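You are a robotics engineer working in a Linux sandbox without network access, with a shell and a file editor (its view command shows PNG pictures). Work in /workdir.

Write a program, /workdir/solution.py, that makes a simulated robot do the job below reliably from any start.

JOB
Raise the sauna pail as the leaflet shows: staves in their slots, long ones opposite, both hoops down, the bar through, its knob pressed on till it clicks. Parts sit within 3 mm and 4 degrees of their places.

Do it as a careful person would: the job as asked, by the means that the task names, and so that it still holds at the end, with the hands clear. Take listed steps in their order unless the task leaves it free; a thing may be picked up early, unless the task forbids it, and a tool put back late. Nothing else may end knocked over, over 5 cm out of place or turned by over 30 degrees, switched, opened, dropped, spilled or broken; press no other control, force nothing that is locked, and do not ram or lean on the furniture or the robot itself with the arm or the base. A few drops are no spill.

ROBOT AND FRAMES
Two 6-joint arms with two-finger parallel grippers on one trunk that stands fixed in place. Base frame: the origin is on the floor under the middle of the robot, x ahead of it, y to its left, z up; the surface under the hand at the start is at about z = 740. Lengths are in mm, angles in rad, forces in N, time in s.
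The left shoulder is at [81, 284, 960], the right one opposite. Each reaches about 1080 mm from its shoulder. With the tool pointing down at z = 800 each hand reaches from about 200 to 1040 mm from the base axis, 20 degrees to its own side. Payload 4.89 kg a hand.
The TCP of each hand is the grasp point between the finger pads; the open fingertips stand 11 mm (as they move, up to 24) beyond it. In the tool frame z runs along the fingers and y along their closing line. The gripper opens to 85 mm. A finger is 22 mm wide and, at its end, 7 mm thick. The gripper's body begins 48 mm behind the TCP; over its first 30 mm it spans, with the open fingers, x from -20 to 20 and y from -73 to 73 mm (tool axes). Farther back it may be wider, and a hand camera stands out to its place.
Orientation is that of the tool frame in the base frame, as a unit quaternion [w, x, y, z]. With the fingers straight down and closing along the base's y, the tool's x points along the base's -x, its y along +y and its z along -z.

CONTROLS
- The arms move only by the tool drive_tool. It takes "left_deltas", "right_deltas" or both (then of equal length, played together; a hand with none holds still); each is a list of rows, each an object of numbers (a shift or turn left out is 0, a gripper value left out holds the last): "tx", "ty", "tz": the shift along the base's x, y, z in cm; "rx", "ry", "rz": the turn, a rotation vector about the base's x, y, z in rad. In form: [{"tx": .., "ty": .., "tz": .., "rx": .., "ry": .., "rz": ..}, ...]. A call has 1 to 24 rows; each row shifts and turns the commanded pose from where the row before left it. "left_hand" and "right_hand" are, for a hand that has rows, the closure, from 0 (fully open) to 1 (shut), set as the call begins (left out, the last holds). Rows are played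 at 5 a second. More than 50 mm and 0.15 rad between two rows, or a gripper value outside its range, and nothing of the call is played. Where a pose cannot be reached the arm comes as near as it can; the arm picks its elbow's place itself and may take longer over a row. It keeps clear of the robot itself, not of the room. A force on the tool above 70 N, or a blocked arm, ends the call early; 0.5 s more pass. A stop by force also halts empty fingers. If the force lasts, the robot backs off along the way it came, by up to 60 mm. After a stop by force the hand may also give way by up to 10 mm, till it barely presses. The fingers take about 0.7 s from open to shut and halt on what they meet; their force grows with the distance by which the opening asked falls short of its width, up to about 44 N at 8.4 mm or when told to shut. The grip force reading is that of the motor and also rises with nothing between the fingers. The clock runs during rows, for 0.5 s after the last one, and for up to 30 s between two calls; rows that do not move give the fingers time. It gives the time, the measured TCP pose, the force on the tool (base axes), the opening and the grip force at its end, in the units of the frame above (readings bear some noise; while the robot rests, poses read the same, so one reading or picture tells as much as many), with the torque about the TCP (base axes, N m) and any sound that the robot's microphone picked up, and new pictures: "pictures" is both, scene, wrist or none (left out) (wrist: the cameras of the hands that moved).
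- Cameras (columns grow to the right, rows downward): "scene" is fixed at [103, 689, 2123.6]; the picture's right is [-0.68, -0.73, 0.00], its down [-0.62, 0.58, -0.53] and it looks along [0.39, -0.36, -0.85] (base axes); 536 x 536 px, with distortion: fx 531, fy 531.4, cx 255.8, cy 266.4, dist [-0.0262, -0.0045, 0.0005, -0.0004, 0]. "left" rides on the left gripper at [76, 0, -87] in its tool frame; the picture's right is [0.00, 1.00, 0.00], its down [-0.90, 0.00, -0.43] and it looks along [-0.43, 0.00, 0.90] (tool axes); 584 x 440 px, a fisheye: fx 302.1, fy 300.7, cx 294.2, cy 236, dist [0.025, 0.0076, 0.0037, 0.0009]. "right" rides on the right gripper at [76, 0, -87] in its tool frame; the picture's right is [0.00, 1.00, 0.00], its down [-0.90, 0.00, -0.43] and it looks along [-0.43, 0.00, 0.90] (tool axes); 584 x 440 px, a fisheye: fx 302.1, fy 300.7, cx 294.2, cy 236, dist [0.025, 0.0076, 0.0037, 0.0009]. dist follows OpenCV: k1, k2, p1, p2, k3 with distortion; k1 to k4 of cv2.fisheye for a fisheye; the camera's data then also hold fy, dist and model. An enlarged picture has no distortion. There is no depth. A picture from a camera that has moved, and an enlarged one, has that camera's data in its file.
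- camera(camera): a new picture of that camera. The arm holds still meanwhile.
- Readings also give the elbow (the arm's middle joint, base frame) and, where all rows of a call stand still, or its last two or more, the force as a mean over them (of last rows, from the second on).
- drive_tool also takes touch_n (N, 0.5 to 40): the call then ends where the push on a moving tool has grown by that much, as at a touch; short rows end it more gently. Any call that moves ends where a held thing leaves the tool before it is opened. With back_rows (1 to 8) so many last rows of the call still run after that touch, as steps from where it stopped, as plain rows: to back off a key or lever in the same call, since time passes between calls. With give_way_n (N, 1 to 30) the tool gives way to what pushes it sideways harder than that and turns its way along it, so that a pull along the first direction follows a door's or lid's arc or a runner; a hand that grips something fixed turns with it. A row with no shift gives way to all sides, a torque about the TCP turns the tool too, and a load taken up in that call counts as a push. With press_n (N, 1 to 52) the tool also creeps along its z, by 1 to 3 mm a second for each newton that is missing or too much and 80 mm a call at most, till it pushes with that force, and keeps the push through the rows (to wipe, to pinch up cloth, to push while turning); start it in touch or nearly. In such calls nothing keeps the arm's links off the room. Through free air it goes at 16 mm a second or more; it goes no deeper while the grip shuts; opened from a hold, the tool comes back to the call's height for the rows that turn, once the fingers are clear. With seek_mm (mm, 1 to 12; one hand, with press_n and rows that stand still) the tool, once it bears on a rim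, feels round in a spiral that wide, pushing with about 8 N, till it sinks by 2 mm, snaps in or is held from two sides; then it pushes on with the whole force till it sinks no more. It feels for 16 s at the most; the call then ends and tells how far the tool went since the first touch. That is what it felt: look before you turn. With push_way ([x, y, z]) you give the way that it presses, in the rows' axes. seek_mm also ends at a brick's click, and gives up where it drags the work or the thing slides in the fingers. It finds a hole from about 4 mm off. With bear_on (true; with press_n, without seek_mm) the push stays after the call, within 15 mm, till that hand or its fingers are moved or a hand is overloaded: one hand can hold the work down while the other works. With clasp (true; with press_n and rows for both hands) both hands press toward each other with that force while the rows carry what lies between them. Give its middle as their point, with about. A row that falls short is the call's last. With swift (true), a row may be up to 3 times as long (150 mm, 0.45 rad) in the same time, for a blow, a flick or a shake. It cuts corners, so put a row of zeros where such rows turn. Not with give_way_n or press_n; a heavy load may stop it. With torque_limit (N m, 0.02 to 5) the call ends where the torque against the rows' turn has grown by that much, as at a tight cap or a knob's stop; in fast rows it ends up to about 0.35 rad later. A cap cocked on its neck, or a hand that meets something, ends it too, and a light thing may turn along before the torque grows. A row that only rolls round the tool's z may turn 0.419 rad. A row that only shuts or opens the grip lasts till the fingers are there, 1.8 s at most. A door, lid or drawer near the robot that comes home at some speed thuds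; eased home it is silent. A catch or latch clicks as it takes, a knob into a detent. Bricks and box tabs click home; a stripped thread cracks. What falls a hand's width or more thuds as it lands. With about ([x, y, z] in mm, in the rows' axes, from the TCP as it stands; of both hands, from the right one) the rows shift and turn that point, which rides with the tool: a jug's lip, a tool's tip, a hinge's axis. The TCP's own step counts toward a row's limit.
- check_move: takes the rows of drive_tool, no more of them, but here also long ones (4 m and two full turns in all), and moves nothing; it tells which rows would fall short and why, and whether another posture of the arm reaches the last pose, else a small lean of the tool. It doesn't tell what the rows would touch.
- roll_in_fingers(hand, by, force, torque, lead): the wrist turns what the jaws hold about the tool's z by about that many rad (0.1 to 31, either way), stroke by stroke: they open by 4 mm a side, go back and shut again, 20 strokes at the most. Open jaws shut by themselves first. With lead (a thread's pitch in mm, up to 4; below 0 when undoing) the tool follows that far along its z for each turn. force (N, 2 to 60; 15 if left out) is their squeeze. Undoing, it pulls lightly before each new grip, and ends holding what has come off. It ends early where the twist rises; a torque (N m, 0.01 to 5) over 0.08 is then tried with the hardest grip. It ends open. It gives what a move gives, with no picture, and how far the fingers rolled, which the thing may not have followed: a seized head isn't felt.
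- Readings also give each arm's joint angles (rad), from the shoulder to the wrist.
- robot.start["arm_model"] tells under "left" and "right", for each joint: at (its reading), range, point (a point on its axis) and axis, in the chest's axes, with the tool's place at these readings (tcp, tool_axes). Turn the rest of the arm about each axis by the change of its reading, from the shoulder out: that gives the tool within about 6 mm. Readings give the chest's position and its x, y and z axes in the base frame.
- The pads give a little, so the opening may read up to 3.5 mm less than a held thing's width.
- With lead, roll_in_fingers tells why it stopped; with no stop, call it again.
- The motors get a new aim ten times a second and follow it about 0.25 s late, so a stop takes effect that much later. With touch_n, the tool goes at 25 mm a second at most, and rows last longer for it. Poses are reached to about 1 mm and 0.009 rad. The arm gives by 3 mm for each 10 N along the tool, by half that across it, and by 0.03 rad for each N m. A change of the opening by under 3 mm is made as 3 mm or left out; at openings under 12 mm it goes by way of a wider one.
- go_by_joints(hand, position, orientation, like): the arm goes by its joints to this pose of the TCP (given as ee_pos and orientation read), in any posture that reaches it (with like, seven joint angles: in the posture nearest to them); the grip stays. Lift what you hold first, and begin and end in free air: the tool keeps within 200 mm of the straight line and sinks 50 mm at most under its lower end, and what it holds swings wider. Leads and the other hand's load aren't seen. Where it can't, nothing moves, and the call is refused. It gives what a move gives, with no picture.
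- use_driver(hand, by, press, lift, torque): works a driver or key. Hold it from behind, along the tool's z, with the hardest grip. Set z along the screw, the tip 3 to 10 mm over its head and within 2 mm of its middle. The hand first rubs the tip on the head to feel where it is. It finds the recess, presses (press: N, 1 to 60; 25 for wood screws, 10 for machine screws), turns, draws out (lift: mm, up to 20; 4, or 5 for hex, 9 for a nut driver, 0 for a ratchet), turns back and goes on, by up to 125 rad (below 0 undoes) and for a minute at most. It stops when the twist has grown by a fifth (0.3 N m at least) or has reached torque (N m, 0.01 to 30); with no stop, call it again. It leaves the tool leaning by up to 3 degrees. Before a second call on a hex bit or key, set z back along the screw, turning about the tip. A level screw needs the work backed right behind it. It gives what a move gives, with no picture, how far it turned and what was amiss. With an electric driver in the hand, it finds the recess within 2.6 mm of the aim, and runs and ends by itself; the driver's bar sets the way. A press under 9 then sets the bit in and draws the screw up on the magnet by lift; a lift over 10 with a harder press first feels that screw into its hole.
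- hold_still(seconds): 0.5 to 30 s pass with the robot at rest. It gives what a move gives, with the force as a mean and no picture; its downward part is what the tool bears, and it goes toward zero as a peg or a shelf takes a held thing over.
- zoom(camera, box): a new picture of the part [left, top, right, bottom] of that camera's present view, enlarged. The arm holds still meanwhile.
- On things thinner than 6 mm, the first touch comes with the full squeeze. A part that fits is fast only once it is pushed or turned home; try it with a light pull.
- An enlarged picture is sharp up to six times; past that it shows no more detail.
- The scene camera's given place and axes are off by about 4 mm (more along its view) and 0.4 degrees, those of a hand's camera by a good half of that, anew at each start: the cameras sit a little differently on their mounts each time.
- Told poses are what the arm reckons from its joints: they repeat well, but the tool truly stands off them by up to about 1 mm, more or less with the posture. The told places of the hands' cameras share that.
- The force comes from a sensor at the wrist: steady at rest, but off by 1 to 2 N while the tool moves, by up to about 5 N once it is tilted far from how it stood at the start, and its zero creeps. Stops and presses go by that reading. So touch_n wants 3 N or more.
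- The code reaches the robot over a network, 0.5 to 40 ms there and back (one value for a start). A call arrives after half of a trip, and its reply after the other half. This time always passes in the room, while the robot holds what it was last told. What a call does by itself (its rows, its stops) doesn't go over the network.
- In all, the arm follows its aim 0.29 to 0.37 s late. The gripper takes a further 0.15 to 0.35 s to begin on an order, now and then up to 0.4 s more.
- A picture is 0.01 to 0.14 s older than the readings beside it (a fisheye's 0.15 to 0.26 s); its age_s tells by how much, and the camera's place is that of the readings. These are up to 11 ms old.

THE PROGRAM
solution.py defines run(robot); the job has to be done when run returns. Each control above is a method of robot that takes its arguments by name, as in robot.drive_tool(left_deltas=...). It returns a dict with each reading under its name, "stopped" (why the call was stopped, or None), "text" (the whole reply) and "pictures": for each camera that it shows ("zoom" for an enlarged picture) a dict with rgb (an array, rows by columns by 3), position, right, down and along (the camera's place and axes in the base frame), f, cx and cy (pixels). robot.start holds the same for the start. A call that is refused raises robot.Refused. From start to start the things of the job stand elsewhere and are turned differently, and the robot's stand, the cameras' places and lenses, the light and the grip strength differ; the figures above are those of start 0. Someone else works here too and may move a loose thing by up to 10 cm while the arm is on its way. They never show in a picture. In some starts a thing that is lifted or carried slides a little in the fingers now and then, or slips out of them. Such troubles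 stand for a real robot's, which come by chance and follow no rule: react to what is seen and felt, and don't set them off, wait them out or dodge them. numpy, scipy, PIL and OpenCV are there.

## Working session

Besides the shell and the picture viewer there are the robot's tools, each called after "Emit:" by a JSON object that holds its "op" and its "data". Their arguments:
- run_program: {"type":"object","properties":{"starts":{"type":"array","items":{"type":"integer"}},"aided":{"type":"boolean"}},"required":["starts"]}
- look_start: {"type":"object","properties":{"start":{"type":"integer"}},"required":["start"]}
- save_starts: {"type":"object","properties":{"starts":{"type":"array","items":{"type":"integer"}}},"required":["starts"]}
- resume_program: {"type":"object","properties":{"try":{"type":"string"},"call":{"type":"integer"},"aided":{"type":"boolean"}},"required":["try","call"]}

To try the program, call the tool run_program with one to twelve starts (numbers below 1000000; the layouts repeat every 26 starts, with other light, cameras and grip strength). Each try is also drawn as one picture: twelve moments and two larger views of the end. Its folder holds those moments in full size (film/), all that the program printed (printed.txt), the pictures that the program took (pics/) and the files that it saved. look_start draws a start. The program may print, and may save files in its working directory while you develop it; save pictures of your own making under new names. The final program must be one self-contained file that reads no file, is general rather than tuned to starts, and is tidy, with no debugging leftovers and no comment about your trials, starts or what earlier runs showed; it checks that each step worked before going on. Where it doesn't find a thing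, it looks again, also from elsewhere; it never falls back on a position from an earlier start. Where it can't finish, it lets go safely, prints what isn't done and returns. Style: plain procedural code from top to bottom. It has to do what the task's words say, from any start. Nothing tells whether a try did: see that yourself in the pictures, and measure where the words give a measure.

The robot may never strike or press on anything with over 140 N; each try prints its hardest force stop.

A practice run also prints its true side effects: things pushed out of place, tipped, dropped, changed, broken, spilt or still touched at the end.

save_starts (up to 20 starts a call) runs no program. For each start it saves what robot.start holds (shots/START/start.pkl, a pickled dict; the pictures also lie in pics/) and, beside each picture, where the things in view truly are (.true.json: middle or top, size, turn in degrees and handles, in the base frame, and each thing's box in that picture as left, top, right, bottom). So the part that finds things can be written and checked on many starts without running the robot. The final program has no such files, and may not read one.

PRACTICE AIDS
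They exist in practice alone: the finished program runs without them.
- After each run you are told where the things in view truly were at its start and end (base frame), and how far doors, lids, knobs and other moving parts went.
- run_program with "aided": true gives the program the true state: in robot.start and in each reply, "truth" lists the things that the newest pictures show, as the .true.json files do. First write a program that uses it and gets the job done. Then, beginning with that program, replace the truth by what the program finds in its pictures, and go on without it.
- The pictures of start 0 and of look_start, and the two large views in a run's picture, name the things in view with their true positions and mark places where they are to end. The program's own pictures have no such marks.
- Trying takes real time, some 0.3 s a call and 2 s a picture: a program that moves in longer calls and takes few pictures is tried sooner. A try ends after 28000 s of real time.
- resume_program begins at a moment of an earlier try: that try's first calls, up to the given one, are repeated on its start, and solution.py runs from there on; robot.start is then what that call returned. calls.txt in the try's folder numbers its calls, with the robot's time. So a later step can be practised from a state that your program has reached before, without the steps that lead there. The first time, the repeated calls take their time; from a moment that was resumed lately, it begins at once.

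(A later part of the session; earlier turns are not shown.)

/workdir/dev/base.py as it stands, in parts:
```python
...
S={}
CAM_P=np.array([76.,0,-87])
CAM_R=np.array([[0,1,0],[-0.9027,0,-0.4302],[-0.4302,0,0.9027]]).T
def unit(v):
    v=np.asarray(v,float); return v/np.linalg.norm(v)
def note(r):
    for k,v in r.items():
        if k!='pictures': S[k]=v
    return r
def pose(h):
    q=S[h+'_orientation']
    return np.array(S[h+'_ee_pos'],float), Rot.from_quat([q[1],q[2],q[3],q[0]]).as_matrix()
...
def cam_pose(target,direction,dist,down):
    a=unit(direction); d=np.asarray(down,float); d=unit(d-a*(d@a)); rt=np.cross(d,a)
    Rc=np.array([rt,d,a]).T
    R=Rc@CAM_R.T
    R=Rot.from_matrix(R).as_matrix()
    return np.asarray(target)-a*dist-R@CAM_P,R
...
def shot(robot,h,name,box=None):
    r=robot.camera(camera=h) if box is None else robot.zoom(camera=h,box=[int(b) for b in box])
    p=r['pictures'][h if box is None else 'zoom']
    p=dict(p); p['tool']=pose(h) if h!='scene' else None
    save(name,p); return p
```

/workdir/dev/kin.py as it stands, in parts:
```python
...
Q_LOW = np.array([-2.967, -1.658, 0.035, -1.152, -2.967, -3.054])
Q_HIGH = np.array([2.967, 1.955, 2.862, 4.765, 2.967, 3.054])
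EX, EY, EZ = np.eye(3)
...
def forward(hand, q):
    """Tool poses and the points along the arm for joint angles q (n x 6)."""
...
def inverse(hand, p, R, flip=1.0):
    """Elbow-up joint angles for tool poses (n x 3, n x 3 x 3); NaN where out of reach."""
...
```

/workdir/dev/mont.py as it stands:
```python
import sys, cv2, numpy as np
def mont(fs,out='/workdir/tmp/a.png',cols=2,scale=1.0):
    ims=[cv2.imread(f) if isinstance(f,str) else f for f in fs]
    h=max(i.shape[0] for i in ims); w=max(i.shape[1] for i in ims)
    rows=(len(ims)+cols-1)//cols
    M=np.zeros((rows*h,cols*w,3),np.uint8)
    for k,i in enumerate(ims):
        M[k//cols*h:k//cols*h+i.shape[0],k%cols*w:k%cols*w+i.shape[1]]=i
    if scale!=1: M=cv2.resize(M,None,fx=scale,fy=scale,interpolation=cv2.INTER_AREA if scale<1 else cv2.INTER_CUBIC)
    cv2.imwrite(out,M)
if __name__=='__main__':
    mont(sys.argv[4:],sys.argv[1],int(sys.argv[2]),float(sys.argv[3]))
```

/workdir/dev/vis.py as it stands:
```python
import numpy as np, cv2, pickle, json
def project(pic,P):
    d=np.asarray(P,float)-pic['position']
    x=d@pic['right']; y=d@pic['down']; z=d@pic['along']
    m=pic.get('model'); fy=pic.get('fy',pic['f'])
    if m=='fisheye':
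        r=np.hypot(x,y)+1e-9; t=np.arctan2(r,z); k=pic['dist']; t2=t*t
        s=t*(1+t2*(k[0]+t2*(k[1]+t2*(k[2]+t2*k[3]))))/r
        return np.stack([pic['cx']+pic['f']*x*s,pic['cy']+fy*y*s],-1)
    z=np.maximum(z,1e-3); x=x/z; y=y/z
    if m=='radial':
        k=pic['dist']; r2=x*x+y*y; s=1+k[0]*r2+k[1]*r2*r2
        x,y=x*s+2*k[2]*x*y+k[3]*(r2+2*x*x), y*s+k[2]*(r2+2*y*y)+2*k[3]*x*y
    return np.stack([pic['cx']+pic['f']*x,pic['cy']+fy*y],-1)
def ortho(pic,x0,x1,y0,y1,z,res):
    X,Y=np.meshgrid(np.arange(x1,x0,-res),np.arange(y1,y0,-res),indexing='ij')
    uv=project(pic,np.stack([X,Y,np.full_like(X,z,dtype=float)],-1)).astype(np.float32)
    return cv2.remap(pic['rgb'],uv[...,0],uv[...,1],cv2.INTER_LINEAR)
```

```bash
cd /workdir; head -20 runs/006_start0/printed.txt | cut -c1-90; head -10 runs/006_start1/printed.txt | cut -c1-90; cd runs/006_start0;  python3 ../../dev/mont.py /workdir/tmp/a.png 3 0.8 grip0.png grip4.png grip6.png grip8.png grip10.png z2.png; python3 -c "
import pickle
for n in ('z','z2','z3'):
    p=pickle.load(open(n+'.pkl','rb')); print({k:(v if k!='rgb' else v.shape) for k,v in p.items() if k!='tool'})"
```

```text
move t 1.8 1.0 [ 0.   0.2 -0.5] [2. 2. 0.] fk [ 0.06 -0.49  0.39] F [-0.6, 0.2, 0.2] [-0.0
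hold t 2.8 1.5 [-0.1  0.2 -0.5] [0. 0. 0.] fk [-0.23  0.41 -0.54] F [0.0, 0.2, 0.3] [-0.04
zero t 3.7 2.0 [ 0.   0.2 -0.5] [0. 0. 0.] fk [-0.33  0.41 -0.54] F [-0.4, 0.0, 0.1] [0.0,
zero t 4.6 2.5 [ 0.   0.3 -0.5] [0. 0. 0.] fk [-0.33  0.31 -0.54] F [-0.4, 0.3, -0.1] [-0.
corr t 5.4 2.9 [-0.3 -0.1  0.6] [0. 0. 0.] fk [0.28 0.67 0.41] F [-0.3, 0.3, -0.2] [-0.04,
corr t 6.3 3.7 [-0.3  0.2 -0.2] [0. 0. 0.] fk [-0.03  0.41 -0.84] F [0.0, 0.0, -0.3] [-0.0
corr t 7.2 4.1 [-0.2  0.2 -0.2] [0. 0. 0.] fk [-0.13  0.41 -0.84] F [-0.2, -0.1, 0.0] [0.0
+0.3x t 8.0 4.6 [ 0.9  0.3 -0.2] [0. 0. 0.] fk [ 0.18  0.13 -0.05] F [-0.8, 0.3, -0.1] [-0
+0.3x t 8.9 5.0 [ 0.9  0.2 -0.2] [0. 0. 0.] fk [ 0.18  0.23 -0.05] F [-0.5, 0.5, 0.3] [-0.
+0.3x t 9.7 5.5 [ 0.9  0.2 -0.2] [0. 0. 0.] fk [ 0.18  0.23 -0.05] F [-0.3, 0.4, 0.4] [-0.
move t 12.0 6.7 [0.8 0.  0.5] [ 1.99  0.32 -2.4 ] fk [ 0.28 -0.28  0.17] F [0.3, -0.5, 0.2
hold t 13.0 7.6 [0.9 0.  0.5] [ 1.99  0.32 -2.4 ] fk [ 0.18 -0.28  0.17] F [0.1, -0.4, -0.
zero t 13.9 8.0 [ 0.9 -0.1  0.5] [ 1.99  0.32 -2.4 ] fk [ 0.18 -0.18  0.17] F [0.3, -0.4, 
zero t 14.7 8.5 [ 0.9 -0.1  0.5] [ 1.99  0.32 -2.4 ] fk [ 0.18 -0.18  0.17] F [0.3, -0.4, 
corr t 15.6 9.0 [-0.1 -0.1 -0.3] [ 1.99  0.32 -2.4 ] fk [-0.43 -0.39 -0.59] F [0.1, 0.0, -
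corr t 16.5 9.4 [ 0.   0.  -0.2] [-5.3  -5.21  7.36] fk [-0.13  0.34  0.13] F [0.1, -0.3, 
corr t 17.3 9.9 [-0.2 -0.2  0.8] [ 1.99  0.32 -2.4 ] fk [-0.34 -0.29  0.  ] F [0.2, -0.2, 
+0.3x t 18.2 10.6 [-0.1 -0.2  0.8] [ 1.99  0.32 -2.4 ] fk [ 0.07 -0.22  0.06] F [0.3, 0.3,
+0.3x t 19.1 11.1 [-0.2 -0.2  0.8] [ 1.99  0.32 -2.4 ] fk [ 0.17 -0.22  0.06] F [0.3, -0.1
+0.3x t 19.9 11.6 [0.6 0.8 0.8] [ 1.99  0.32 -2.4 ] fk [-0.32 -0.11 -0.33] F [0.1, -0.1, 0
move t 1.8 1.0 [ 0.  -0.2  0.7] [2. 4. 0.] fk [-0.38 -0.03 -0.38] F [-0.4, 0.2, 0.0] [-0.0
hold t 2.8 1.5 [-0.3 -0.3  0.2] [0. 0. 0.] fk [-0.45 -0.37  0.08] F [-0.6, 0.1, 0.1] [-0.0
zero t 3.7 2.0 [-0.3 -0.3  0.2] [0. 0. 0.] fk [-0.45 -0.37  0.08] F [-0.5, 0.2, 0.1] [-0.0
zero t 4.6 2.6 [-0.3 -0.3  0.2] [0. 0. 0.] fk [-0.45 -0.37  0.08] F [-0.4, 0.1, 0.0] [-0.0
corr t 5.5 3.1 [0.  0.3 0.2] [0. 0. 0.] fk [0.46 0.21 1.01] F [-0.5, 0.5, -0.3] [-0.08, -0
corr t 6.5 3.9 [-0.3 -0.2  0.2] [0. 0. 0.] fk [-0.45 -0.47  0.08] F [-0.7, 0.5, -0.3] [-0.
corr t 7.4 4.4 [ 0.6  0.3 -0.5] [0. 0. 0.] fk [ 0.58  0.11 -0.01] F [-0.3, -0.3, 0.2] [0.0
+0.3x t 8.3 4.9 [ 0.2  0.1 -0.3] [0. 0. 0.] fk [0.24 0.41 0.19] F [-0.3, -0.1, 0.3] [0.01,
+0.3x t 9.2 5.4 [ 0.3  0.1 -0.3] [0. 0. 0.] fk [0.14 0.41 0.19] F [-0.4, -0.1, 0.2] [0.0, 
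+0.3x t 10.2 5.9 [ 1.6  0.4 -0.3] [0. 0. 0.] fk [ 0.24 -0.07  0.32] F [-0.8, 0.4, -0.1] [-
{'position': array([ 659.9,  255. , 1087.1]), 'right': array([-0.6049, -0.7963,  0.0031]), 'down': array([-0.7189,  0.5478,  0.428 ]), 'along': array([-0.3424,  0.2566, -0.9038]), 'f': 812.9, 'cx': 273.6, 'cy': 247.9, 'age_s': 0.198, 'rgb': (584, 584, 3)}
{'position': array([ 659.9,  255. , 1087.1]), 'right': array([-0.605 , -0.7962,  0.0031]), 'down': array([-0.7189,  0.5479,  0.428 ]), 'along': array([-0.3424,  0.2567, -0.9038]), 'f': 136.1, 'cx': 291.8, 'cy': 291.8, 'age_s': 0.194, 'rgb': (584, 584, 3)}
{'position': array([ 659.9,  255. , 1087.1]), 'right': array([-0.6051, -0.7961,  0.0031]), 'down': array([-0.7188,  0.548 ,  0.4281]), 'along': array([-0.3424,  0.2568, -0.9037]), 'f': 289.1, 'cx': 619.7, 'cy': 619.7, 'age_s': 0.224, 'rgb': (584, 584, 3)}
```

View /workdir/tmp/a.png

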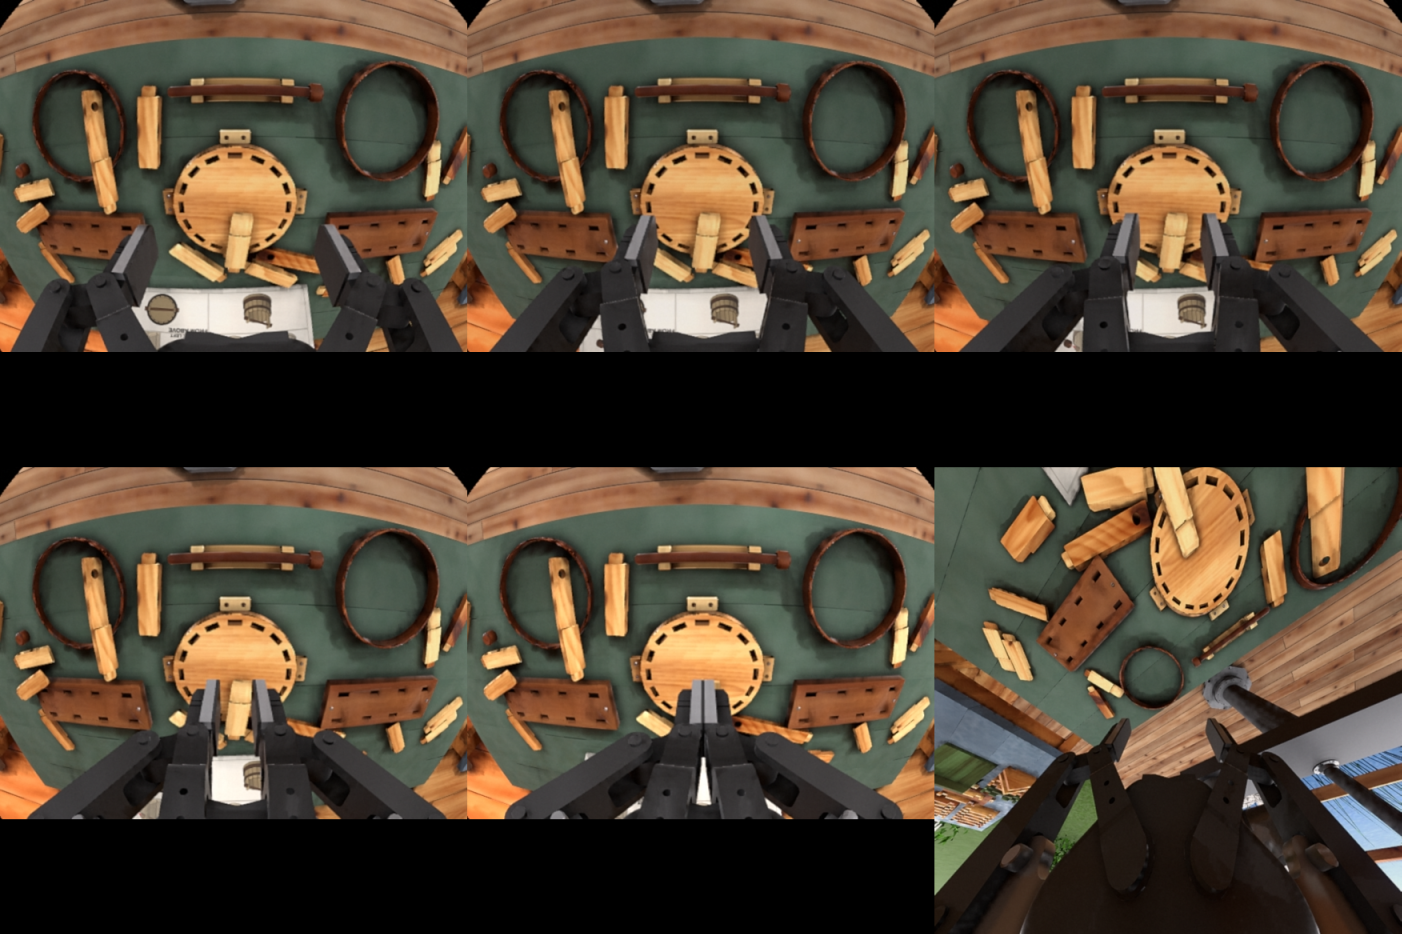

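```bash
cd /workdir
python3 - <<'EOF'
import sys; sys.path.insert(0,'dev')
from vis import *; from mont import mont
L=lambda n:pickle.load(open(f'runs/005_start0/{n}.pkl','rb'))
def slots(p,z):
    im=ortho(p,660,880,-20,200,z,0.2)
    g=im[...,0].astype(float)
    bg=cv2.GaussianBlur(cv2.dilate(g,np.ones((61,61))),(0,0),10)
    m=(g<0.72*bg).astype(np.uint8)
    n,lab,st,c=cv2.connectedComponentsWithStats(m)
    out=[]
    for i in range(1,n):
        if 2500<st[i,4]<6000:
            r=cv2.minAreaRect(np.argwhere(lab==i)[:,::-1].astype(np.float32))
            out.append((880-r[0][1]*0.2,200-r[0][0]*0.2,max(r[1])*0.2,min(r[1])*0.2))
    return np.array(out),im
np.set_printoptions(precision=2,suppress=True)
for z in (760,764,768):
  for n in ('base_z0','base2_z0','bar_z0','base_z1'):
    s,im=slots(L(n),z)
    s=s[(abs(s[:,2]-20)<2)&(abs(s[:,3]-9)<2)]
    A=np.c_[2*s[:,:2],np.ones(len(s))]; k=np.linalg.lstsq(A,(s[:,:2]**2).sum(1),rcond=None)[0]
    ang=np.degrees(np.angle(np.exp(16j*np.arctan2(s[:,1]-k[1],s[:,0]-k[0])).mean())/16)
    print(z,n,len(s),k[:2],np.sqrt(k[2]+k[0]**2+k[1]**2).round(2),ang.round(2),np.median(s[:,2:],0))
EOF
```

```text
760 base_z0 14 [761.3  98.4] 85.0 -0.06 [20.86  8.73]
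760 base2_z0 15 [764.12 100.58] 85.47 -0.06 [20.93  8.75]
760 bar_z0 5 [760.07  99.47] 84.72 -0.17 [20.77  8.63]
760 base_z1 3 [760.83  98.86] 84.73 -0.1 [20.84  8.72]
764 base_z0 14 [760.43  98.3 ] 83.7 -0.06 [20.52  8.61]
764 base2_z0 15 [760.26 100.41] 83.85 -0.06 [20.51  8.6 ]
764 bar_z0 5 [757.68  99.64] 83.61 -0.18 [20.4   8.55]
764 base_z1 3 [759.53  98.74] 83.03 -0.1 [20.55  8.6 ]
768 base_z0 14 [759.55  98.18] 82.42 -0.06 [20.22  8.46]
768 base2_z0 15 [756.39 100.22] 82.24 -0.05 [20.16  8.4 ]
768 bar_z0 5 [755.09  99.83] 82.3 -0.16 [20.   8.4]
768 base_z1 3 [759.53  98.61] 82.53 -0.08 [20.22  8.46]
```

```bash
cd /workdir; cat > dev/mv0.py <<'EOF'
CMD={}
def joints(h): return np.delete(S[h+'_joint angles'],2)
def cmd(h):
    if h not in CMD: CMD[h]=pose(h)
    return CMD[h]
def play(robot,h,P,Rs,grip=None,still=0,**kw):
    p0,R0=cmd(h); rows=[]
    for p,R in zip(P,Rs):
        d=(p-p0)/10; w=Rot.from_matrix(R@R0.T).as_rotvec(); p0,R0=p,R
        rows.append(dict(tx=d[0],ty=d[1],tz=d[2],rx=w[0],ry=w[1],rz=w[2]))
    rows+=[dict(tx=0)]*still
    for i in range(0,len(rows),24):
        a={h+'_deltas':rows[i:i+24]}
        if grip is not None: a[h+'_hand']=grip
        r=note(robot.drive_tool(**a,**kw))
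        extra=[l for l in r['text'].split('\n') if not l.startswith(('left_','right_','chest','clock')) and 'allow a turn' not in l]
        if extra: log('   TEXT',extra)
        if r['stopped']: break
    CMD[h]=(p0,R0)
    if r['stopped'] or kw.get('press_n') or np.linalg.norm(pose(h)[0]-p0)>8:
        log('   stopped',r['stopped'],pose(h)[0]-p0); CMD[h]=pose(h)
    return r
LOG=open('log.txt','w')
def log(*a): print(*a,file=LOG,flush=True)
def line(robot,h,p,R=None,step=45,turn=0.14,**kw):
    p0,R0=cmd(h); p=np.asarray(p,float); R=R0 if R is None else R
    w=Rot.from_matrix(R@R0.T).as_rotvec()
    n=int(max(1,np.ceil(np.linalg.norm(p-p0)/step),np.ceil(np.linalg.norm(w)/turn)))
    t=np.arange(1,n+1)/n
    return play(robot,h,p0+t[:,None]*(p-p0),Rot.from_rotvec(t[:,None]*w).as_matrix()@R0,**kw)
def travel(robot,h,p,R,flip=1,still=1,**kw):
    q0=inverse(h,*cmd(h),flip=np.sign(joints(h)[4]))[0]; q1=inverse(h,p,R,flip)[0]
    assert not np.isnan(q1).any(),'unreachable %s'%p
    if ((q1<Q_LOW)|(q1>Q_HIGH)).any(): log('   LIMIT',q1)
    for n in range(1,200):
        t=np.arange(0,n+1)/n
        P,Rs,_=forward(h,q0+t[:,None]*(q1-q0))
        if np.linalg.norm(np.diff(P,axis=0),axis=1).max()<48 and Rot.from_matrix(Rs[1:]@Rs[:-1].transpose(0,2,1)).magnitude().max()<0.145: break
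    return play(robot,h,P[1:],Rs[1:],still=still,**kw)
def grip(robot,h,w):
    return note(robot.drive_tool(**{h+'_deltas':[dict(tx=0)],h+'_hand':float(np.clip(1-w/85.2,0,1))}))
def frame(z,y):
    z=unit(z); y=np.asarray(y,float); y=unit(y-z*(y@z)); return np.array([np.cross(y,z),y,z]).T
def st(tag,h):
    log(tag,h,'t',S['clock'],'p',pose(h)[0],'err',pose(h)[0]-cmd(h)[0],'F',S[h+'_ft_force'],'M',S[h+'_moment'],'w',S[h+'_width'],S[h+'_grip_force'],'q',joints(h))
def dirv(deg): return np.array([np.cos(np.radians(deg)),np.sin(np.radians(deg)),0])
def zoom_at(robot,h,name,P,half):
    p,R=pose(h); c=p+R@CAM_P; d=(R@CAM_R).T@(np.asarray(P)-c)
    r=np.hypot(d[0],d[1])+1e-9; t=np.arctan2(r,d[2]); t=t*(1+0.025*t*t)
    u=294+302*t*d[0]/r; v=236+301*t*d[1]/r; k=302*half/np.linalg.norm(d)
    return shot(robot,h,name,(max(0,u-k),max(0,v-k),min(584,u+k),min(440,v+k)))
EOF
cat > dev/e3.py <<'EOF'
def run(robot):
    note(robot.start)
    h='left'
    R=frame([0,0,-1],dirv(72))
    travel(robot,h,np.array([666,539,830.]),R,grip=1-55/85.2)
    line(robot,h,[666,539,775.]); st('above',h)
    line(robot,h,[666,539,755.],step=3,touch_n=4); st('touch',h)
    z=pose(h)[0][2]
    line(robot,h,[666,539,z+3]); st('up',h)
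    grip(robot,h,0); st('grip',h)
    shot(robot,h,'held0')
    line(robot,h,[666,539,900]); st('lift',h)
    shot(robot,h,'held1')
    # present: tool pointing to the right and forward, stave upright
    C=np.array([560,60,1000.])
    a=dirv(-45)
    R=frame(a,np.cross([0,0,1],a))
    travel(robot,h,C,R); st('present',h)
    shot(robot,h,'held2')
    shot(robot,'scene','scene')
    c=C+a*18
    for i,(az,el,dist) in enumerate([(45,0,260),(90,0,260),(60,-35,260),(75,-70,280)]):
        d=dirv(az)*np.cos(np.radians(el))+EZ*np.sin(np.radians(el))
        p,Rr=cam_pose(c,d,dist,d*0+(EZ if el<0 else EZ))
        travel(robot,'right',p,Rr,still=2); st('view%d'%i,'right')
        shot(robot,'right','v%d'%i)
        zoom_at(robot,'right','v%dz'%i,c,72)
        zoom_at(robot,'right','v%dt'%i,c-EZ*45,35)
        if i==0: zoom_at(robot,'right','v%dg'%i,C-a*90,170)
    # gripper seen along its x axis
    R2=frame(a,-EZ) 
    travel(robot,h,C,R2); st('present2',h)
    p,Rr=cam_pose(C-a*90,dirv(45),330,EZ)
    travel(robot,'right',p,Rr,still=2); st('view','right')
    zoom_at(robot,'right','g2',C-a*90,170)
EOF
python3 - <<'EOF'
for f in ('base','kin','mv0'): exec(open(f'dev/{f}.py').read())
C=np.array([560,60,1000.]); a=dirv(-45); c=C+a*18
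print(inverse('left',C,frame(a,np.cross([0,0,1],a))),inverse('left',C,frame(a,-EZ)))
for i,(az,el,dist) in enumerate([(45,0,260),(90,0,260),(60,-35,260),(75,-70,280)]):
    d=dirv(az)*np.cos(np.radians(el))+EZ*np.sin(np.radians(el))
    for s in (1,-1):
        p,Rr=cam_pose(c,d,dist,s*EZ); print(s,p,inverse('right',p,Rr))
EOF
```

```text
[[ 0.16  0.7   2.23  4.51  0.95 -0.  ]] [[0.16 0.7  2.23 4.51 0.95 1.57]]
1 [ 467.53  -57.92 1031.18] [[ 0.27  0.11  2.48  3.66  1.11 -0.24]]
-1 [467.53 -57.92 968.82] [[ 0.27  1.06  2.14 -1.01  1.11 -2.9 ]]
1 [ 572.73 -101.49 1031.18] [[-0.07  0.2   1.98  2.05  0.45 -1.73]]
-1 [ 572.73 -101.49  968.82] [[-0.07  1.01  1.46 -0.53  0.45 -1.42]]
1 [ 520.74  -42.78 1110.87] [[ 0.32 -0.01  1.84  2.24  1.24 -0.66]]
-1 [ 502.86  -73.75 1059.79] [[0.02 0.32 2.4  3.98 0.56 2.87]]
1 [ 565.37   19.82 1169.25] [[ 0.54  0.47  0.9   1.3   1.64 -0.77]]
-1 [ 550.21  -36.78 1147.92] [[0.18 0.02 1.83 2.26 0.87 2.16]]
```

```bash
cd /workdir; cat dev/base.py dev/kin.py dev/mv0.py dev/e3.py > solution.py
```

```text
(no output)
```

Emit:
{"op": "run_program", "data": {"starts": [0]}}

```text
start 0: the program ran to its end; ended at 31 s after 31 calls; force stops 0; side effects: pail stave15 is still touched; picture: runs/007_start0/film.png
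truly, at the start (base frame, mm): long stave middle [666.0, -106.0, 767.0], turned 95.0 degrees; short stave middle [739.0, -305.0, 747.0], turned 9.0 degrees; short stave middle [793.0, -315.0, 769.0], turned -155.0 degrees; short stave middle [921.0, 165.0, 747.0], turned 151.0 degrees; short stave middle [661.0, -398.0, 747.0], turned -125.0 degrees; short stave middle [831.0, 104.0, 771.0], turned -12.0 degrees; short stave middle [636.0, -27.0, 747.0], turned -96.0 degrees; short stave middle [929.0, -325.0, 747.0], turned 110.0 degrees; long stave middle [897.0, 234.0, 747.0], turned 19.0 degrees; short stave middle [944.0, 627.0, 747.0], turned -36.0 degrees; short stave middle [995.0, 343.0, 747.0], turned 173.0 degrees; short stave middle [954.0, 480.0, 747.0], turned -56.0 degrees; short stave middle [703.0, 475.0, 747.0], turned 15.0 degrees; short stave middle [903.0, 615.0, 747.0], turned -134.0 degrees; short stave middle [666.0, 539.0, 747.0], turned -108.0 degrees; short stave middle [895.0, 33.0, 747.0], turned -43.0 degrees
truly, at the end (base frame, mm): long stave middle [666.0, -106.0, 767.0], turned 95.0 degrees; short stave middle [739.0, -305.0, 747.0], turned 9.0 degrees; short stave middle [793.0, -315.0, 769.0], turned -155.0 degrees; short stave middle [921.0, 165.0, 747.0], turned 151.0 degrees; short stave middle [661.0, -398.0, 747.0], turned -125.0 degrees; short stave middle [831.0, 104.0, 771.0], turned -12.0 degrees; short stave middle [636.0, -27.0, 747.0], turned -96.0 degrees; short stave middle [929.0, -325.0, 747.0], turned 110.0 degrees; long stave middle [897.0, 234.0, 747.0], turned 19.0 degrees; short stave middle [944.0, 627.0, 747.0], turned -36.0 degrees; short stave middle [995.0, 343.0, 747.0], turned 173.0 degrees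; short stave middle [954.0, 480.0, 747.0], turned -56.0 degrees; short stave middle [703.0, 475.0, 747.0], turned 15.0 degrees; short stave middle [903.0, 615.0, 747.0], turned -134.0 degrees; short stave middle [571.0, 48.0, 1000.0], turned -45.0 degrees; short stave middle [895.0, 33.0, 747.0], turned -43.0 degrees
```

```bash
cd /workdir; cd $(ls -d runs/* | tail -1); pwd; cut -c1-220 log.txt; python3 ../../dev/mont.py /workdir/tmp/a.png 3 0.9 held0.png held2.png scene.png v0z.png v1z.png v2z.png v3z.png v0g.png g2.png
```

```text
/workdir/runs/007_start0
above left t 3.2 p [666.  539.7 775. ] err [0.  0.7 0. ] F [-0.4, 0.1, 0.3] M [-0.01, -0.05, 0.01] w 55.2 0.1 q [-0.41  0.61  1.81  2.41  1.57 -0.73]
   TEXT ["stopped in row 7 (left hand): the force on the tool changed by as much as was asked; the commanded pose now lies on the row's line, as far along as the tool got"]
   stopped stopped in row 7 (left hand): the force on the tool changed by as much as was asked; the commanded pose now lies on the row's line, as far along as the tool got [0.1 0.7 4.7]
touch left t 5.2 p [666.1 539.7 759.7] err [0. 0. 0.] F [0.1, -0.2, 0.9] M [0.02, -0.02, 0.03] w 55.2 0.1 q [-0.41  0.63  1.81  2.44  1.57 -0.73]
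up left t 6.0 p [666.  538.3 762.6] err [ 0.  -0.7 -0.1] F [-0.7, 0.1, -0.2] M [-0.02, -0.09, 0.02] w 55.2 0.0 q [-0.41  0.63  1.81  2.44  1.57 -0.72]
grip left t 7.5 p [666.1 538.4 763. ] err [ 0.1 -0.6  0.3] F [-0.2, 0.2, 1.2] M [-0.04, 0.01, 0.02] w 34.8 44.2 q [-0.41  0.63  1.81  2.44  1.57 -0.72]
lift left t 9.0 p [666.  538.5 899.8] err [ 0.  -0.5 -0.2] F [0.2, 0.2, -1.0] M [-0.04, 0.03, -0.01] w 34.8 43.7 q [-0.41  0.41  1.72  2.13  1.57 -0.72]
present left t 13.1 p [ 559.4   59.8 1000.6] err [-0.6 -0.2  0.6] F [-1.2, -0.2, -1.3] M [-0.22, -0.11, 0.21] w 34.5 43.6 q [ 0.16  0.7   2.23  4.5   0.94 -0.  ]
view0 right t 16.2 p [ 467.1  -58.2 1031.3] err [-0.43 -0.28  0.12] F [1.4, 0.0, -3.2] M [0.3, -0.24, 0.12] w 85.2 0.1 q [ 0.27  0.11  2.49  3.67  1.1  -0.24]
view1 right t 19.2 p [ 572.4 -101.9 1031.5] err [-0.33 -0.41  0.32] F [1.4, 0.8, -2.4] M [0.23, 0.04, 0.19] w 85.2 0.1 q [-0.07  0.2   1.98  2.04  0.45 -1.72]
view2 right t 21.7 p [ 520.5  -42.7 1111. ] err [-0.24  0.08  0.13] F [0.3, -0.3, -1.9] M [0.15, -0.07, 0.03] w 85.2 0.1 q [ 0.32 -0.01  1.84  2.23  1.23 -0.66]
view3 right t 23.9 p [ 564.7   19.9 1169.4] err [-0.67  0.08  0.15] F [0.3, -0.4, 0.4] M [0.05, 0.05, 0.0] w 85.2 0.1 q [ 0.54  0.47  0.9   1.3   1.64 -0.77]
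present2 left t 27.0 p [559.8  59.7 999.7] err [-0.2 -0.3 -0.3] F [-1.4, 0.0, -2.0] M [-0.29, -0.18, 0.2] w 34.5 43.3 q [0.16 0.7  2.23 4.51 0.95 1.57]
view right t 30.7 p [ 340.9  -31.2 1031.4] err [-0.77 -0.15  0.22] F [1.7, 0.0, -3.4] M [0.31, -0.23, 0.15] w 85.2 0.1 q [ 0.55 -0.03  2.64  3.73  1.36 -0.1 ]
```

View /workdir/tmp/a.png

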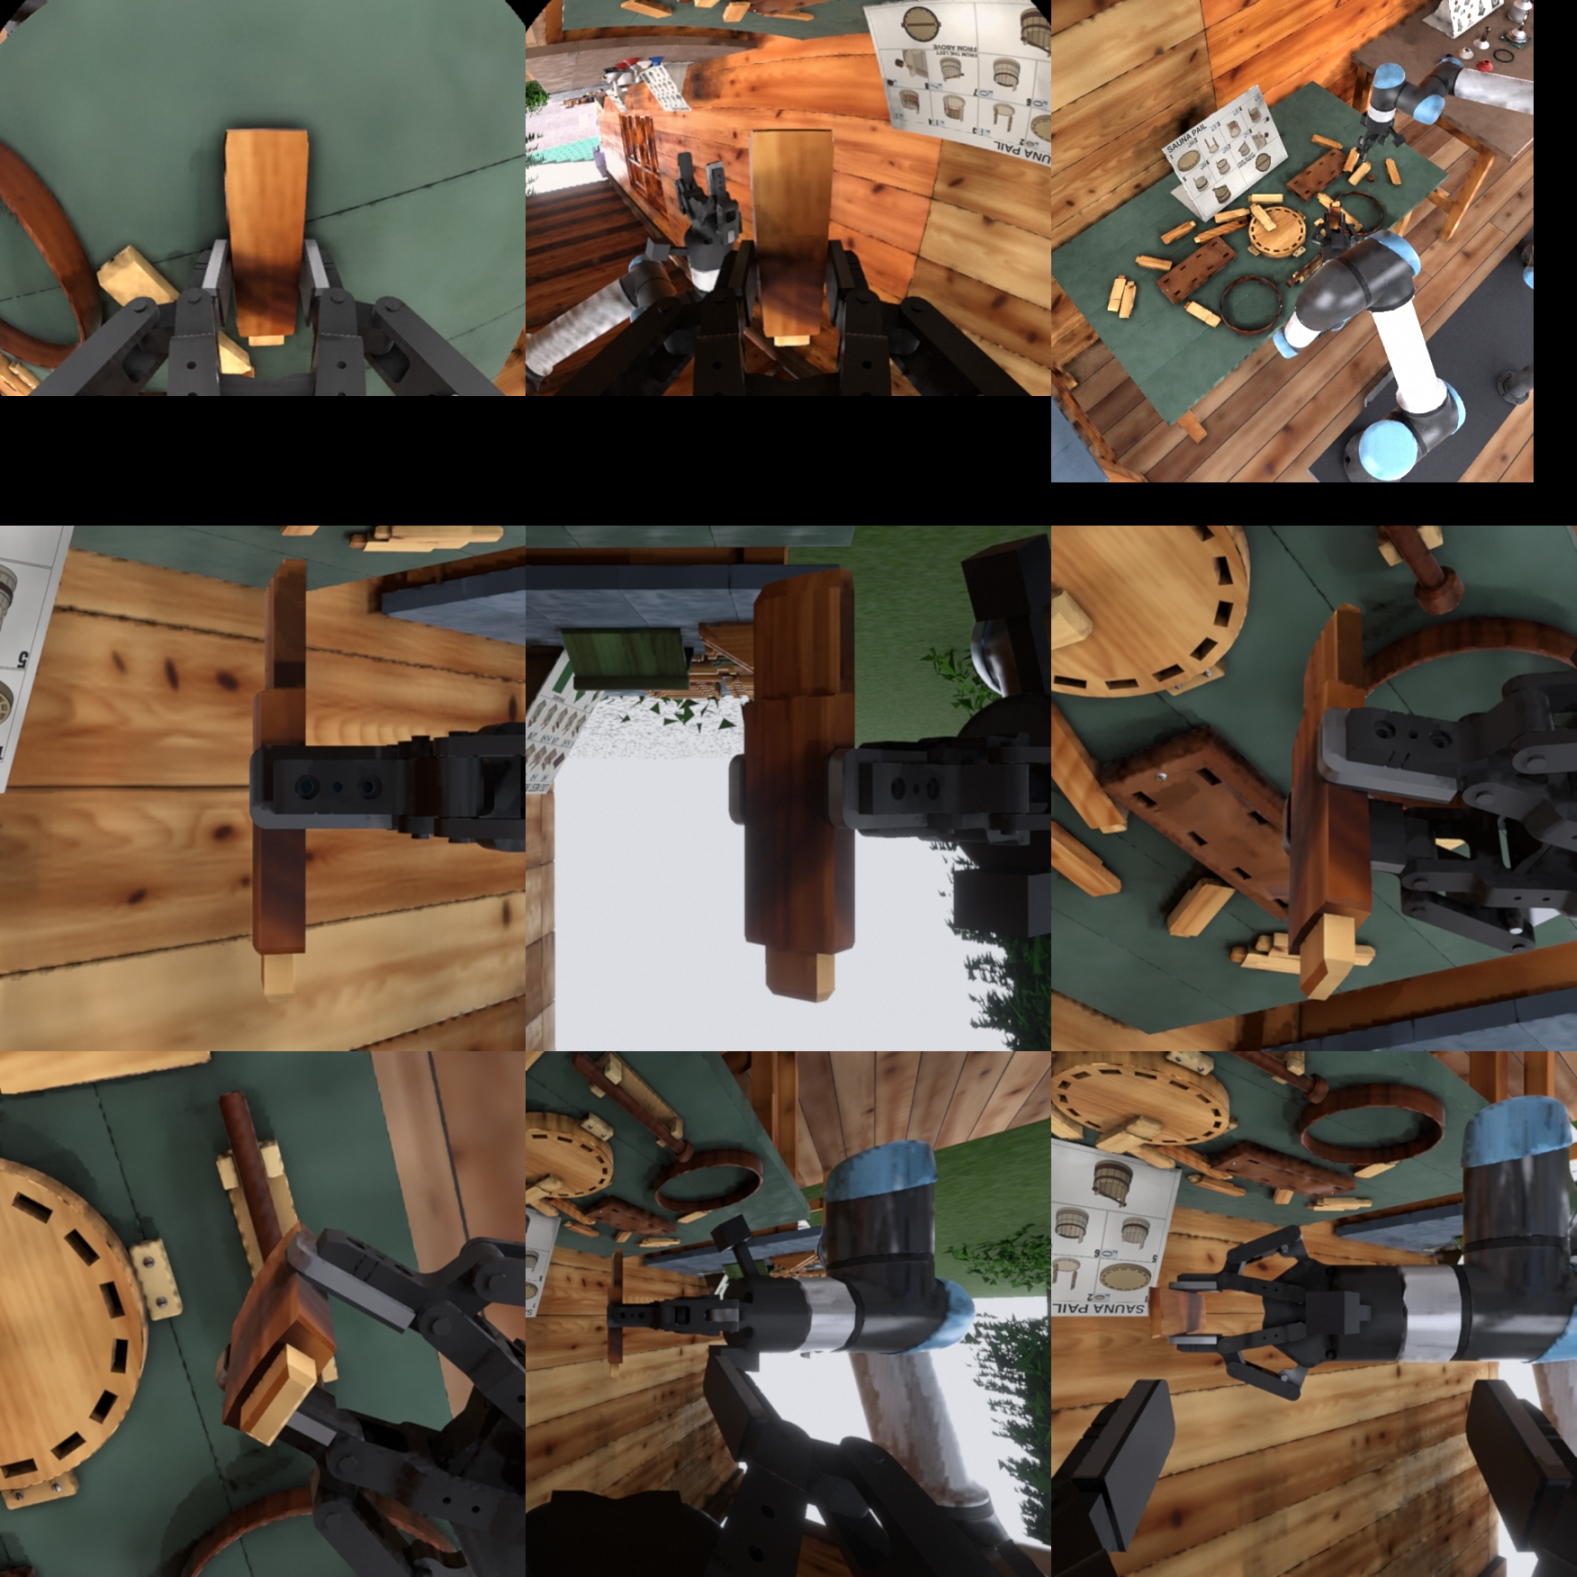

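```bash
cd /workdir; cat >> dev/vis.py <<'EOF'
def plane(pic,o,a,b,ra,rb,res,grid=10,gain=1.0):
    A,B=np.meshgrid(np.arange(ra[0],ra[1],res),np.arange(rb[0],rb[1],res))
    uv=project(pic,np.asarray(o)+A[...,None]*a+B[...,None]*b).astype(np.float32)
    im=cv2.remap(pic['rgb'],uv[...,0],uv[...,1],cv2.INTER_CUBIC)[:,:,::-1].copy()
    im=(255*(im/255.)**(1/gain)).astype(np.uint8)
    ov=im.copy()
    if grid:
        for v in range(int(np.ceil(ra[0]/grid))*grid,int(ra[1]),grid):
            x=int(round((v-ra[0])/res)); cv2.line(ov,(x,0),(x,im.shape[0]),(255,255,0),1); cv2.putText(im,str(v),(x+1,10),0,0.35,(0,255,0),1); cv2.putText(ov,str(v),(x+1,10),0,0.35,(0,255,0),1)
        for v in range(int(np.ceil(rb[0]/grid))*grid,int(rb[1]),grid):
            y=int(round((v-rb[0])/res)); cv2.line(ov,(0,y),(im.shape[1],y),(255,255,0),1); cv2.putText(im,str(v),(1,y-1),0,0.35,(0,255,0),1); cv2.putText(ov,str(v),(1,y-1),0,0.35,(0,255,0),1)
    return cv2.addWeighted(im,0.7,ov,0.3,0)
EOF
python3 - <<'EOF'
import sys; sys.path.insert(0,'dev')
from vis import *; from mont import mont
L=lambda n:pickle.load(open(f'runs/007_start0/{n}.pkl','rb'))
p,R=L('held2')['tool']; x,y,z=R.T
print(p,R.round(2))
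s=np.sign(y@(L('v0z')['position']-p))
a=plane(L('v0z'),p+s*y*16,x,z,(-70,70),(-15,35),0.1,5,1.5)
b=plane(L('held1'),L('held1')['tool'][0]+L('held1')['tool'][1][:,2]*9,L('held1')['tool'][1][:,0],L('held1')['tool'][1][:,1],(-70,70),(-25,25),0.1,5,1.2)
mont([a,b],'tmp/a.png',1)
a=plane(L('v0g'),p,z,x,(-320,40),(-100,130),0.35,20,2.2)
from scipy.spatial.transform import Rotation as Rot
R2=np.array([np.cross([0,0,-1],z),[0,0,-1],z]).T
b=plane(L('g2'),p,z,R2[:,1],(-320,40),(-100,100),0.35,20,2.2)
mont([a,b],'tmp/b.png',1)
EOF
```

```text
[ 559.4   59.8 1000.6] [[ 0.    0.71  0.71]
 [ 0.    0.71 -0.71]
 [-1.    0.    0.  ]]
```

View /workdir/tmp/a.png

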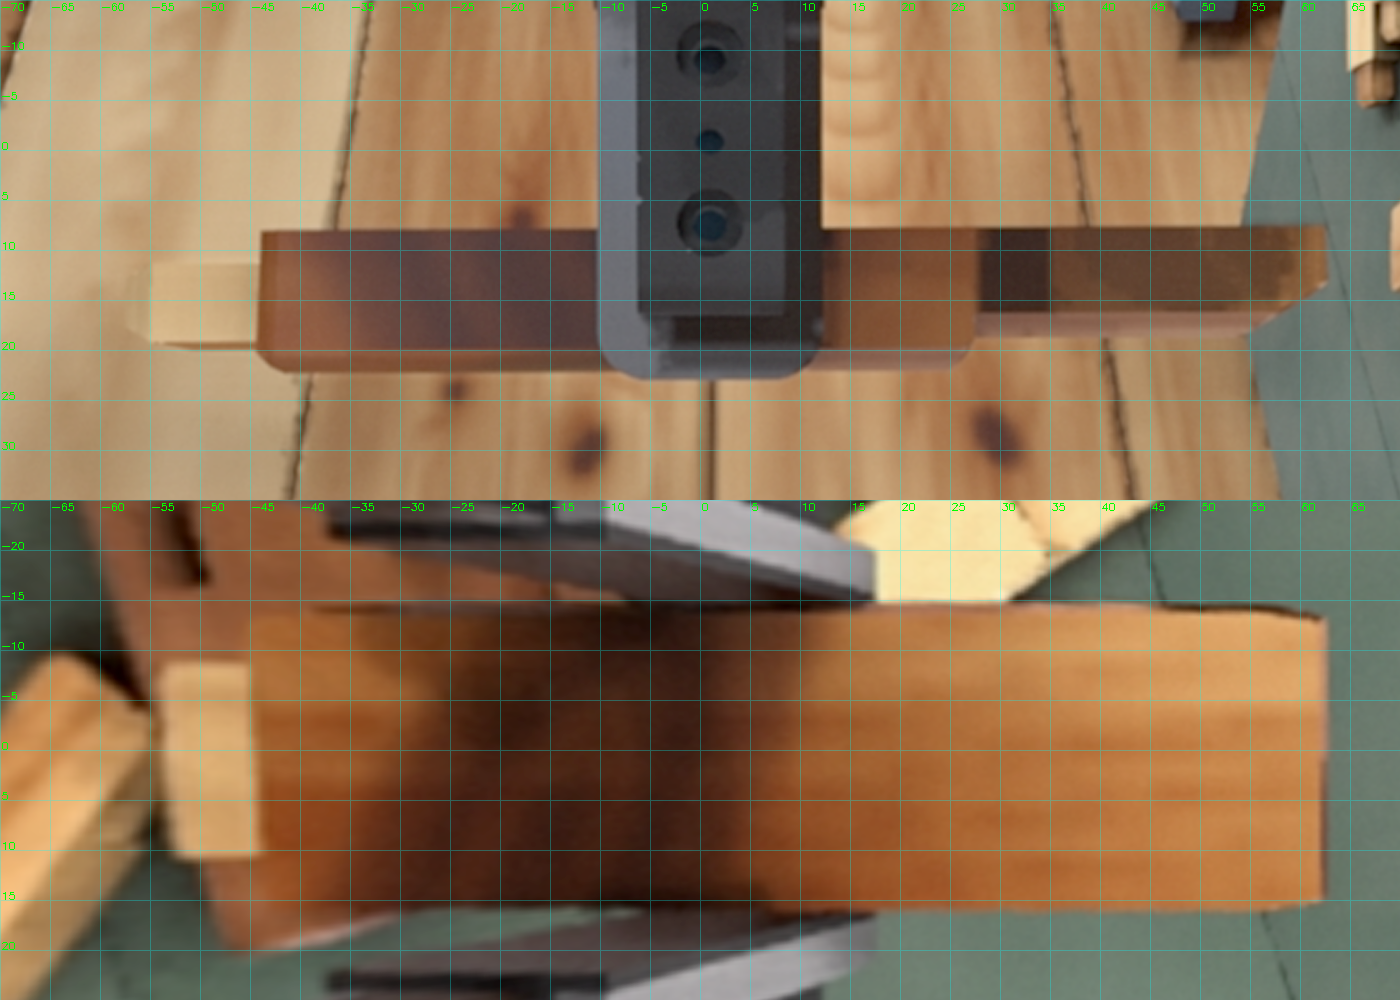

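View /workdir/tmp/b.png

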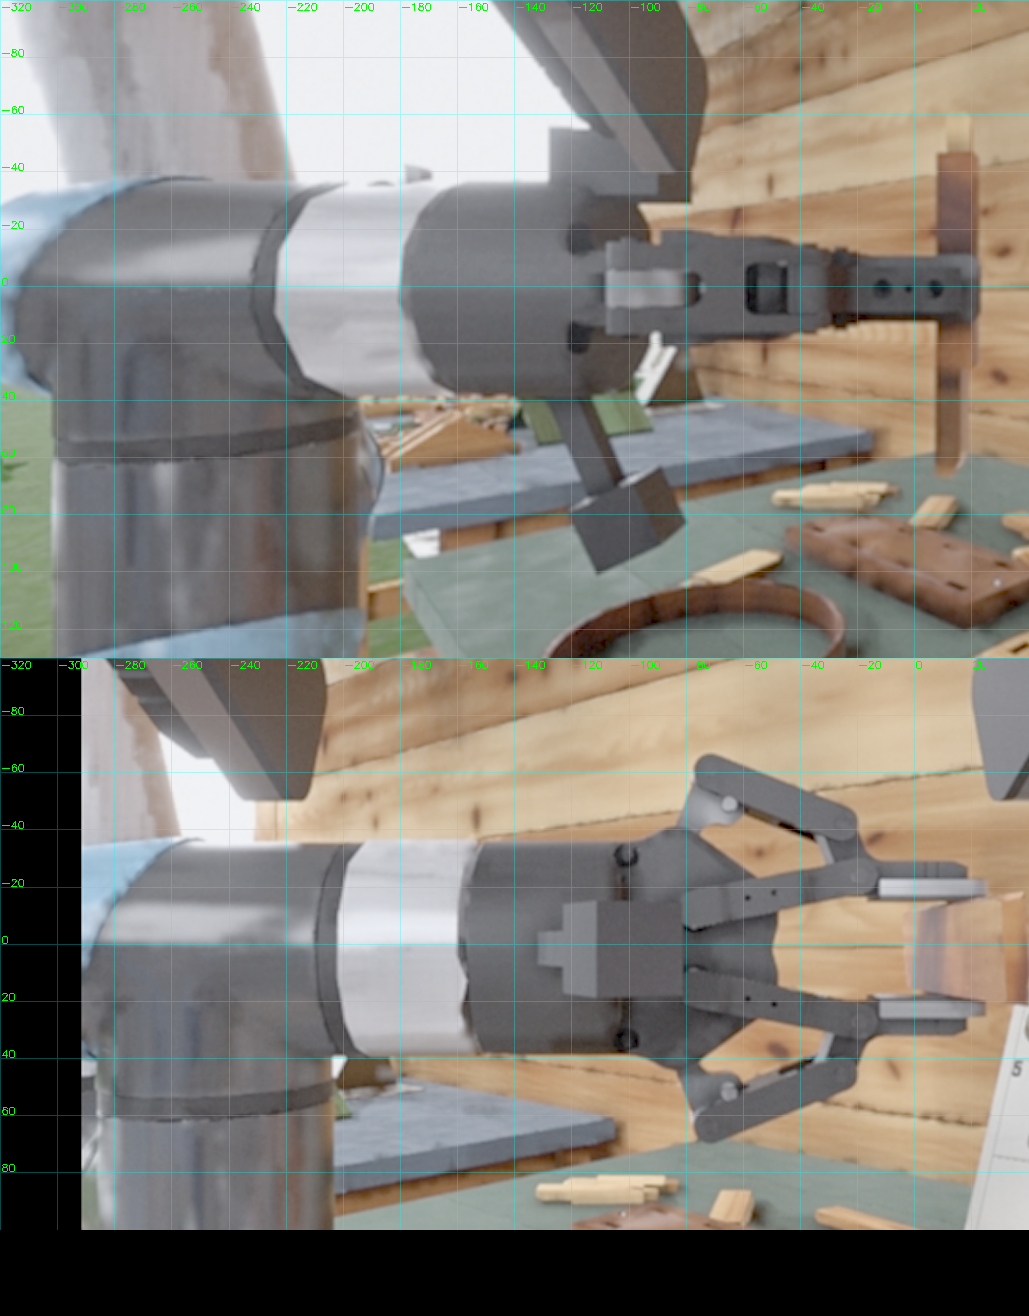

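```bash
cd /workdir
cat > dev/e4.py <<'EOF'
def run(robot):
    note(robot.start)
    h='left'
    R=frame([0,0,-1],dirv(72))
    travel(robot,h,np.array([666,539,830.]),R,grip=1-55/85.2)
    line(robot,h,[666,539,763.],step=25)
    grip(robot,h,0); st('grip',h)
    line(robot,h,[666,539,900]); st('lift',h)
    C=np.array([640,150,920.])
    zA=unit([0,-1,-1]); top=unit([0,-1,1])
    RA=np.array([top,np.cross(zA,top),zA]).T
    travel(robot,h,C,RA); st('present',h)
    o=C+zA*15.3-top*45.5
    RB=frame(-top,zA)
    if RB[0,0]>0: RB=frame(-top,-zA)
    pB=o+top*109-zA*1.5
    travel(robot,'right',pB+top*70,RB,grip=1-30/85.2,still=2); st('pre','right')
    shot(robot,'right','preB'); shot(robot,'left','preA')
    line(robot,'right',pB,step=20); st('at','right'); st('at','left')
    grip(robot,'right',0); st('closed','right'); st('closed','left')
    shot(robot,'scene','scene',(200,170,400,370))
    grip(robot,'left',60); st('opened','right'); st('opened','left')
    line(robot,'left',C-zA*70,still=2)
    shot(robot,'right','postB'); shot(robot,'left','postA')
    zoom_at(robot,'right','postBz',o+top*30,40)
    zoom_at(robot,'left','postAz',o+top*45,75)
    travel(robot,'left',np.array([560,380,1000.]),frame([0,0,-1],EY))
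    B=np.array([760,99.5,764.]); rad=dirv(-90)
    Rst=np.array([zA,np.cross(top,zA),top]).T
    Rs=np.array([rad,np.cross(EZ,rad),EZ]).T
    R=Rs@Rst.T@RB; p=B+rad*84+Rs@Rst.T@(pB-o)
    log(inverse('right',p,R))
    travel(robot,'right',p+EZ*60,R); line(robot,'right',p+EZ*19,still=2); st('hover','right')
    shot(robot,'right','hovB'); zoom_at(robot,'right','hovBz',B+rad*84,40)
    pl,Rl=cam_pose(B+rad*84+EZ*10,unit([0.6,-0.6,-0.6]),300,[0,0,1])
    travel(robot,'left',pl,Rl,still=2); zoom_at(robot,'left','hovAz',B+rad*84+EZ*10,35)
    for i in range(11):
        line(robot,'right',cmd('right')[0]-EZ*2); st('down','right')
        if abs(S['right_ft_force'][2])>25: break
    log(S['text'])
    zoom_at(robot,'left','inAz',B+rad*84+EZ*10,35)
    grip(robot,'right',24); st('open','right')
    line(robot,'right',cmd('right')[0]+EZ*80,still=2)
    zoom_at(robot,'left','outAz',B+rad*84+EZ*50,80)
EOF
cat dev/base.py dev/kin.py dev/mv0.py dev/e4.py > solution.py
```

```text
(no output)
```

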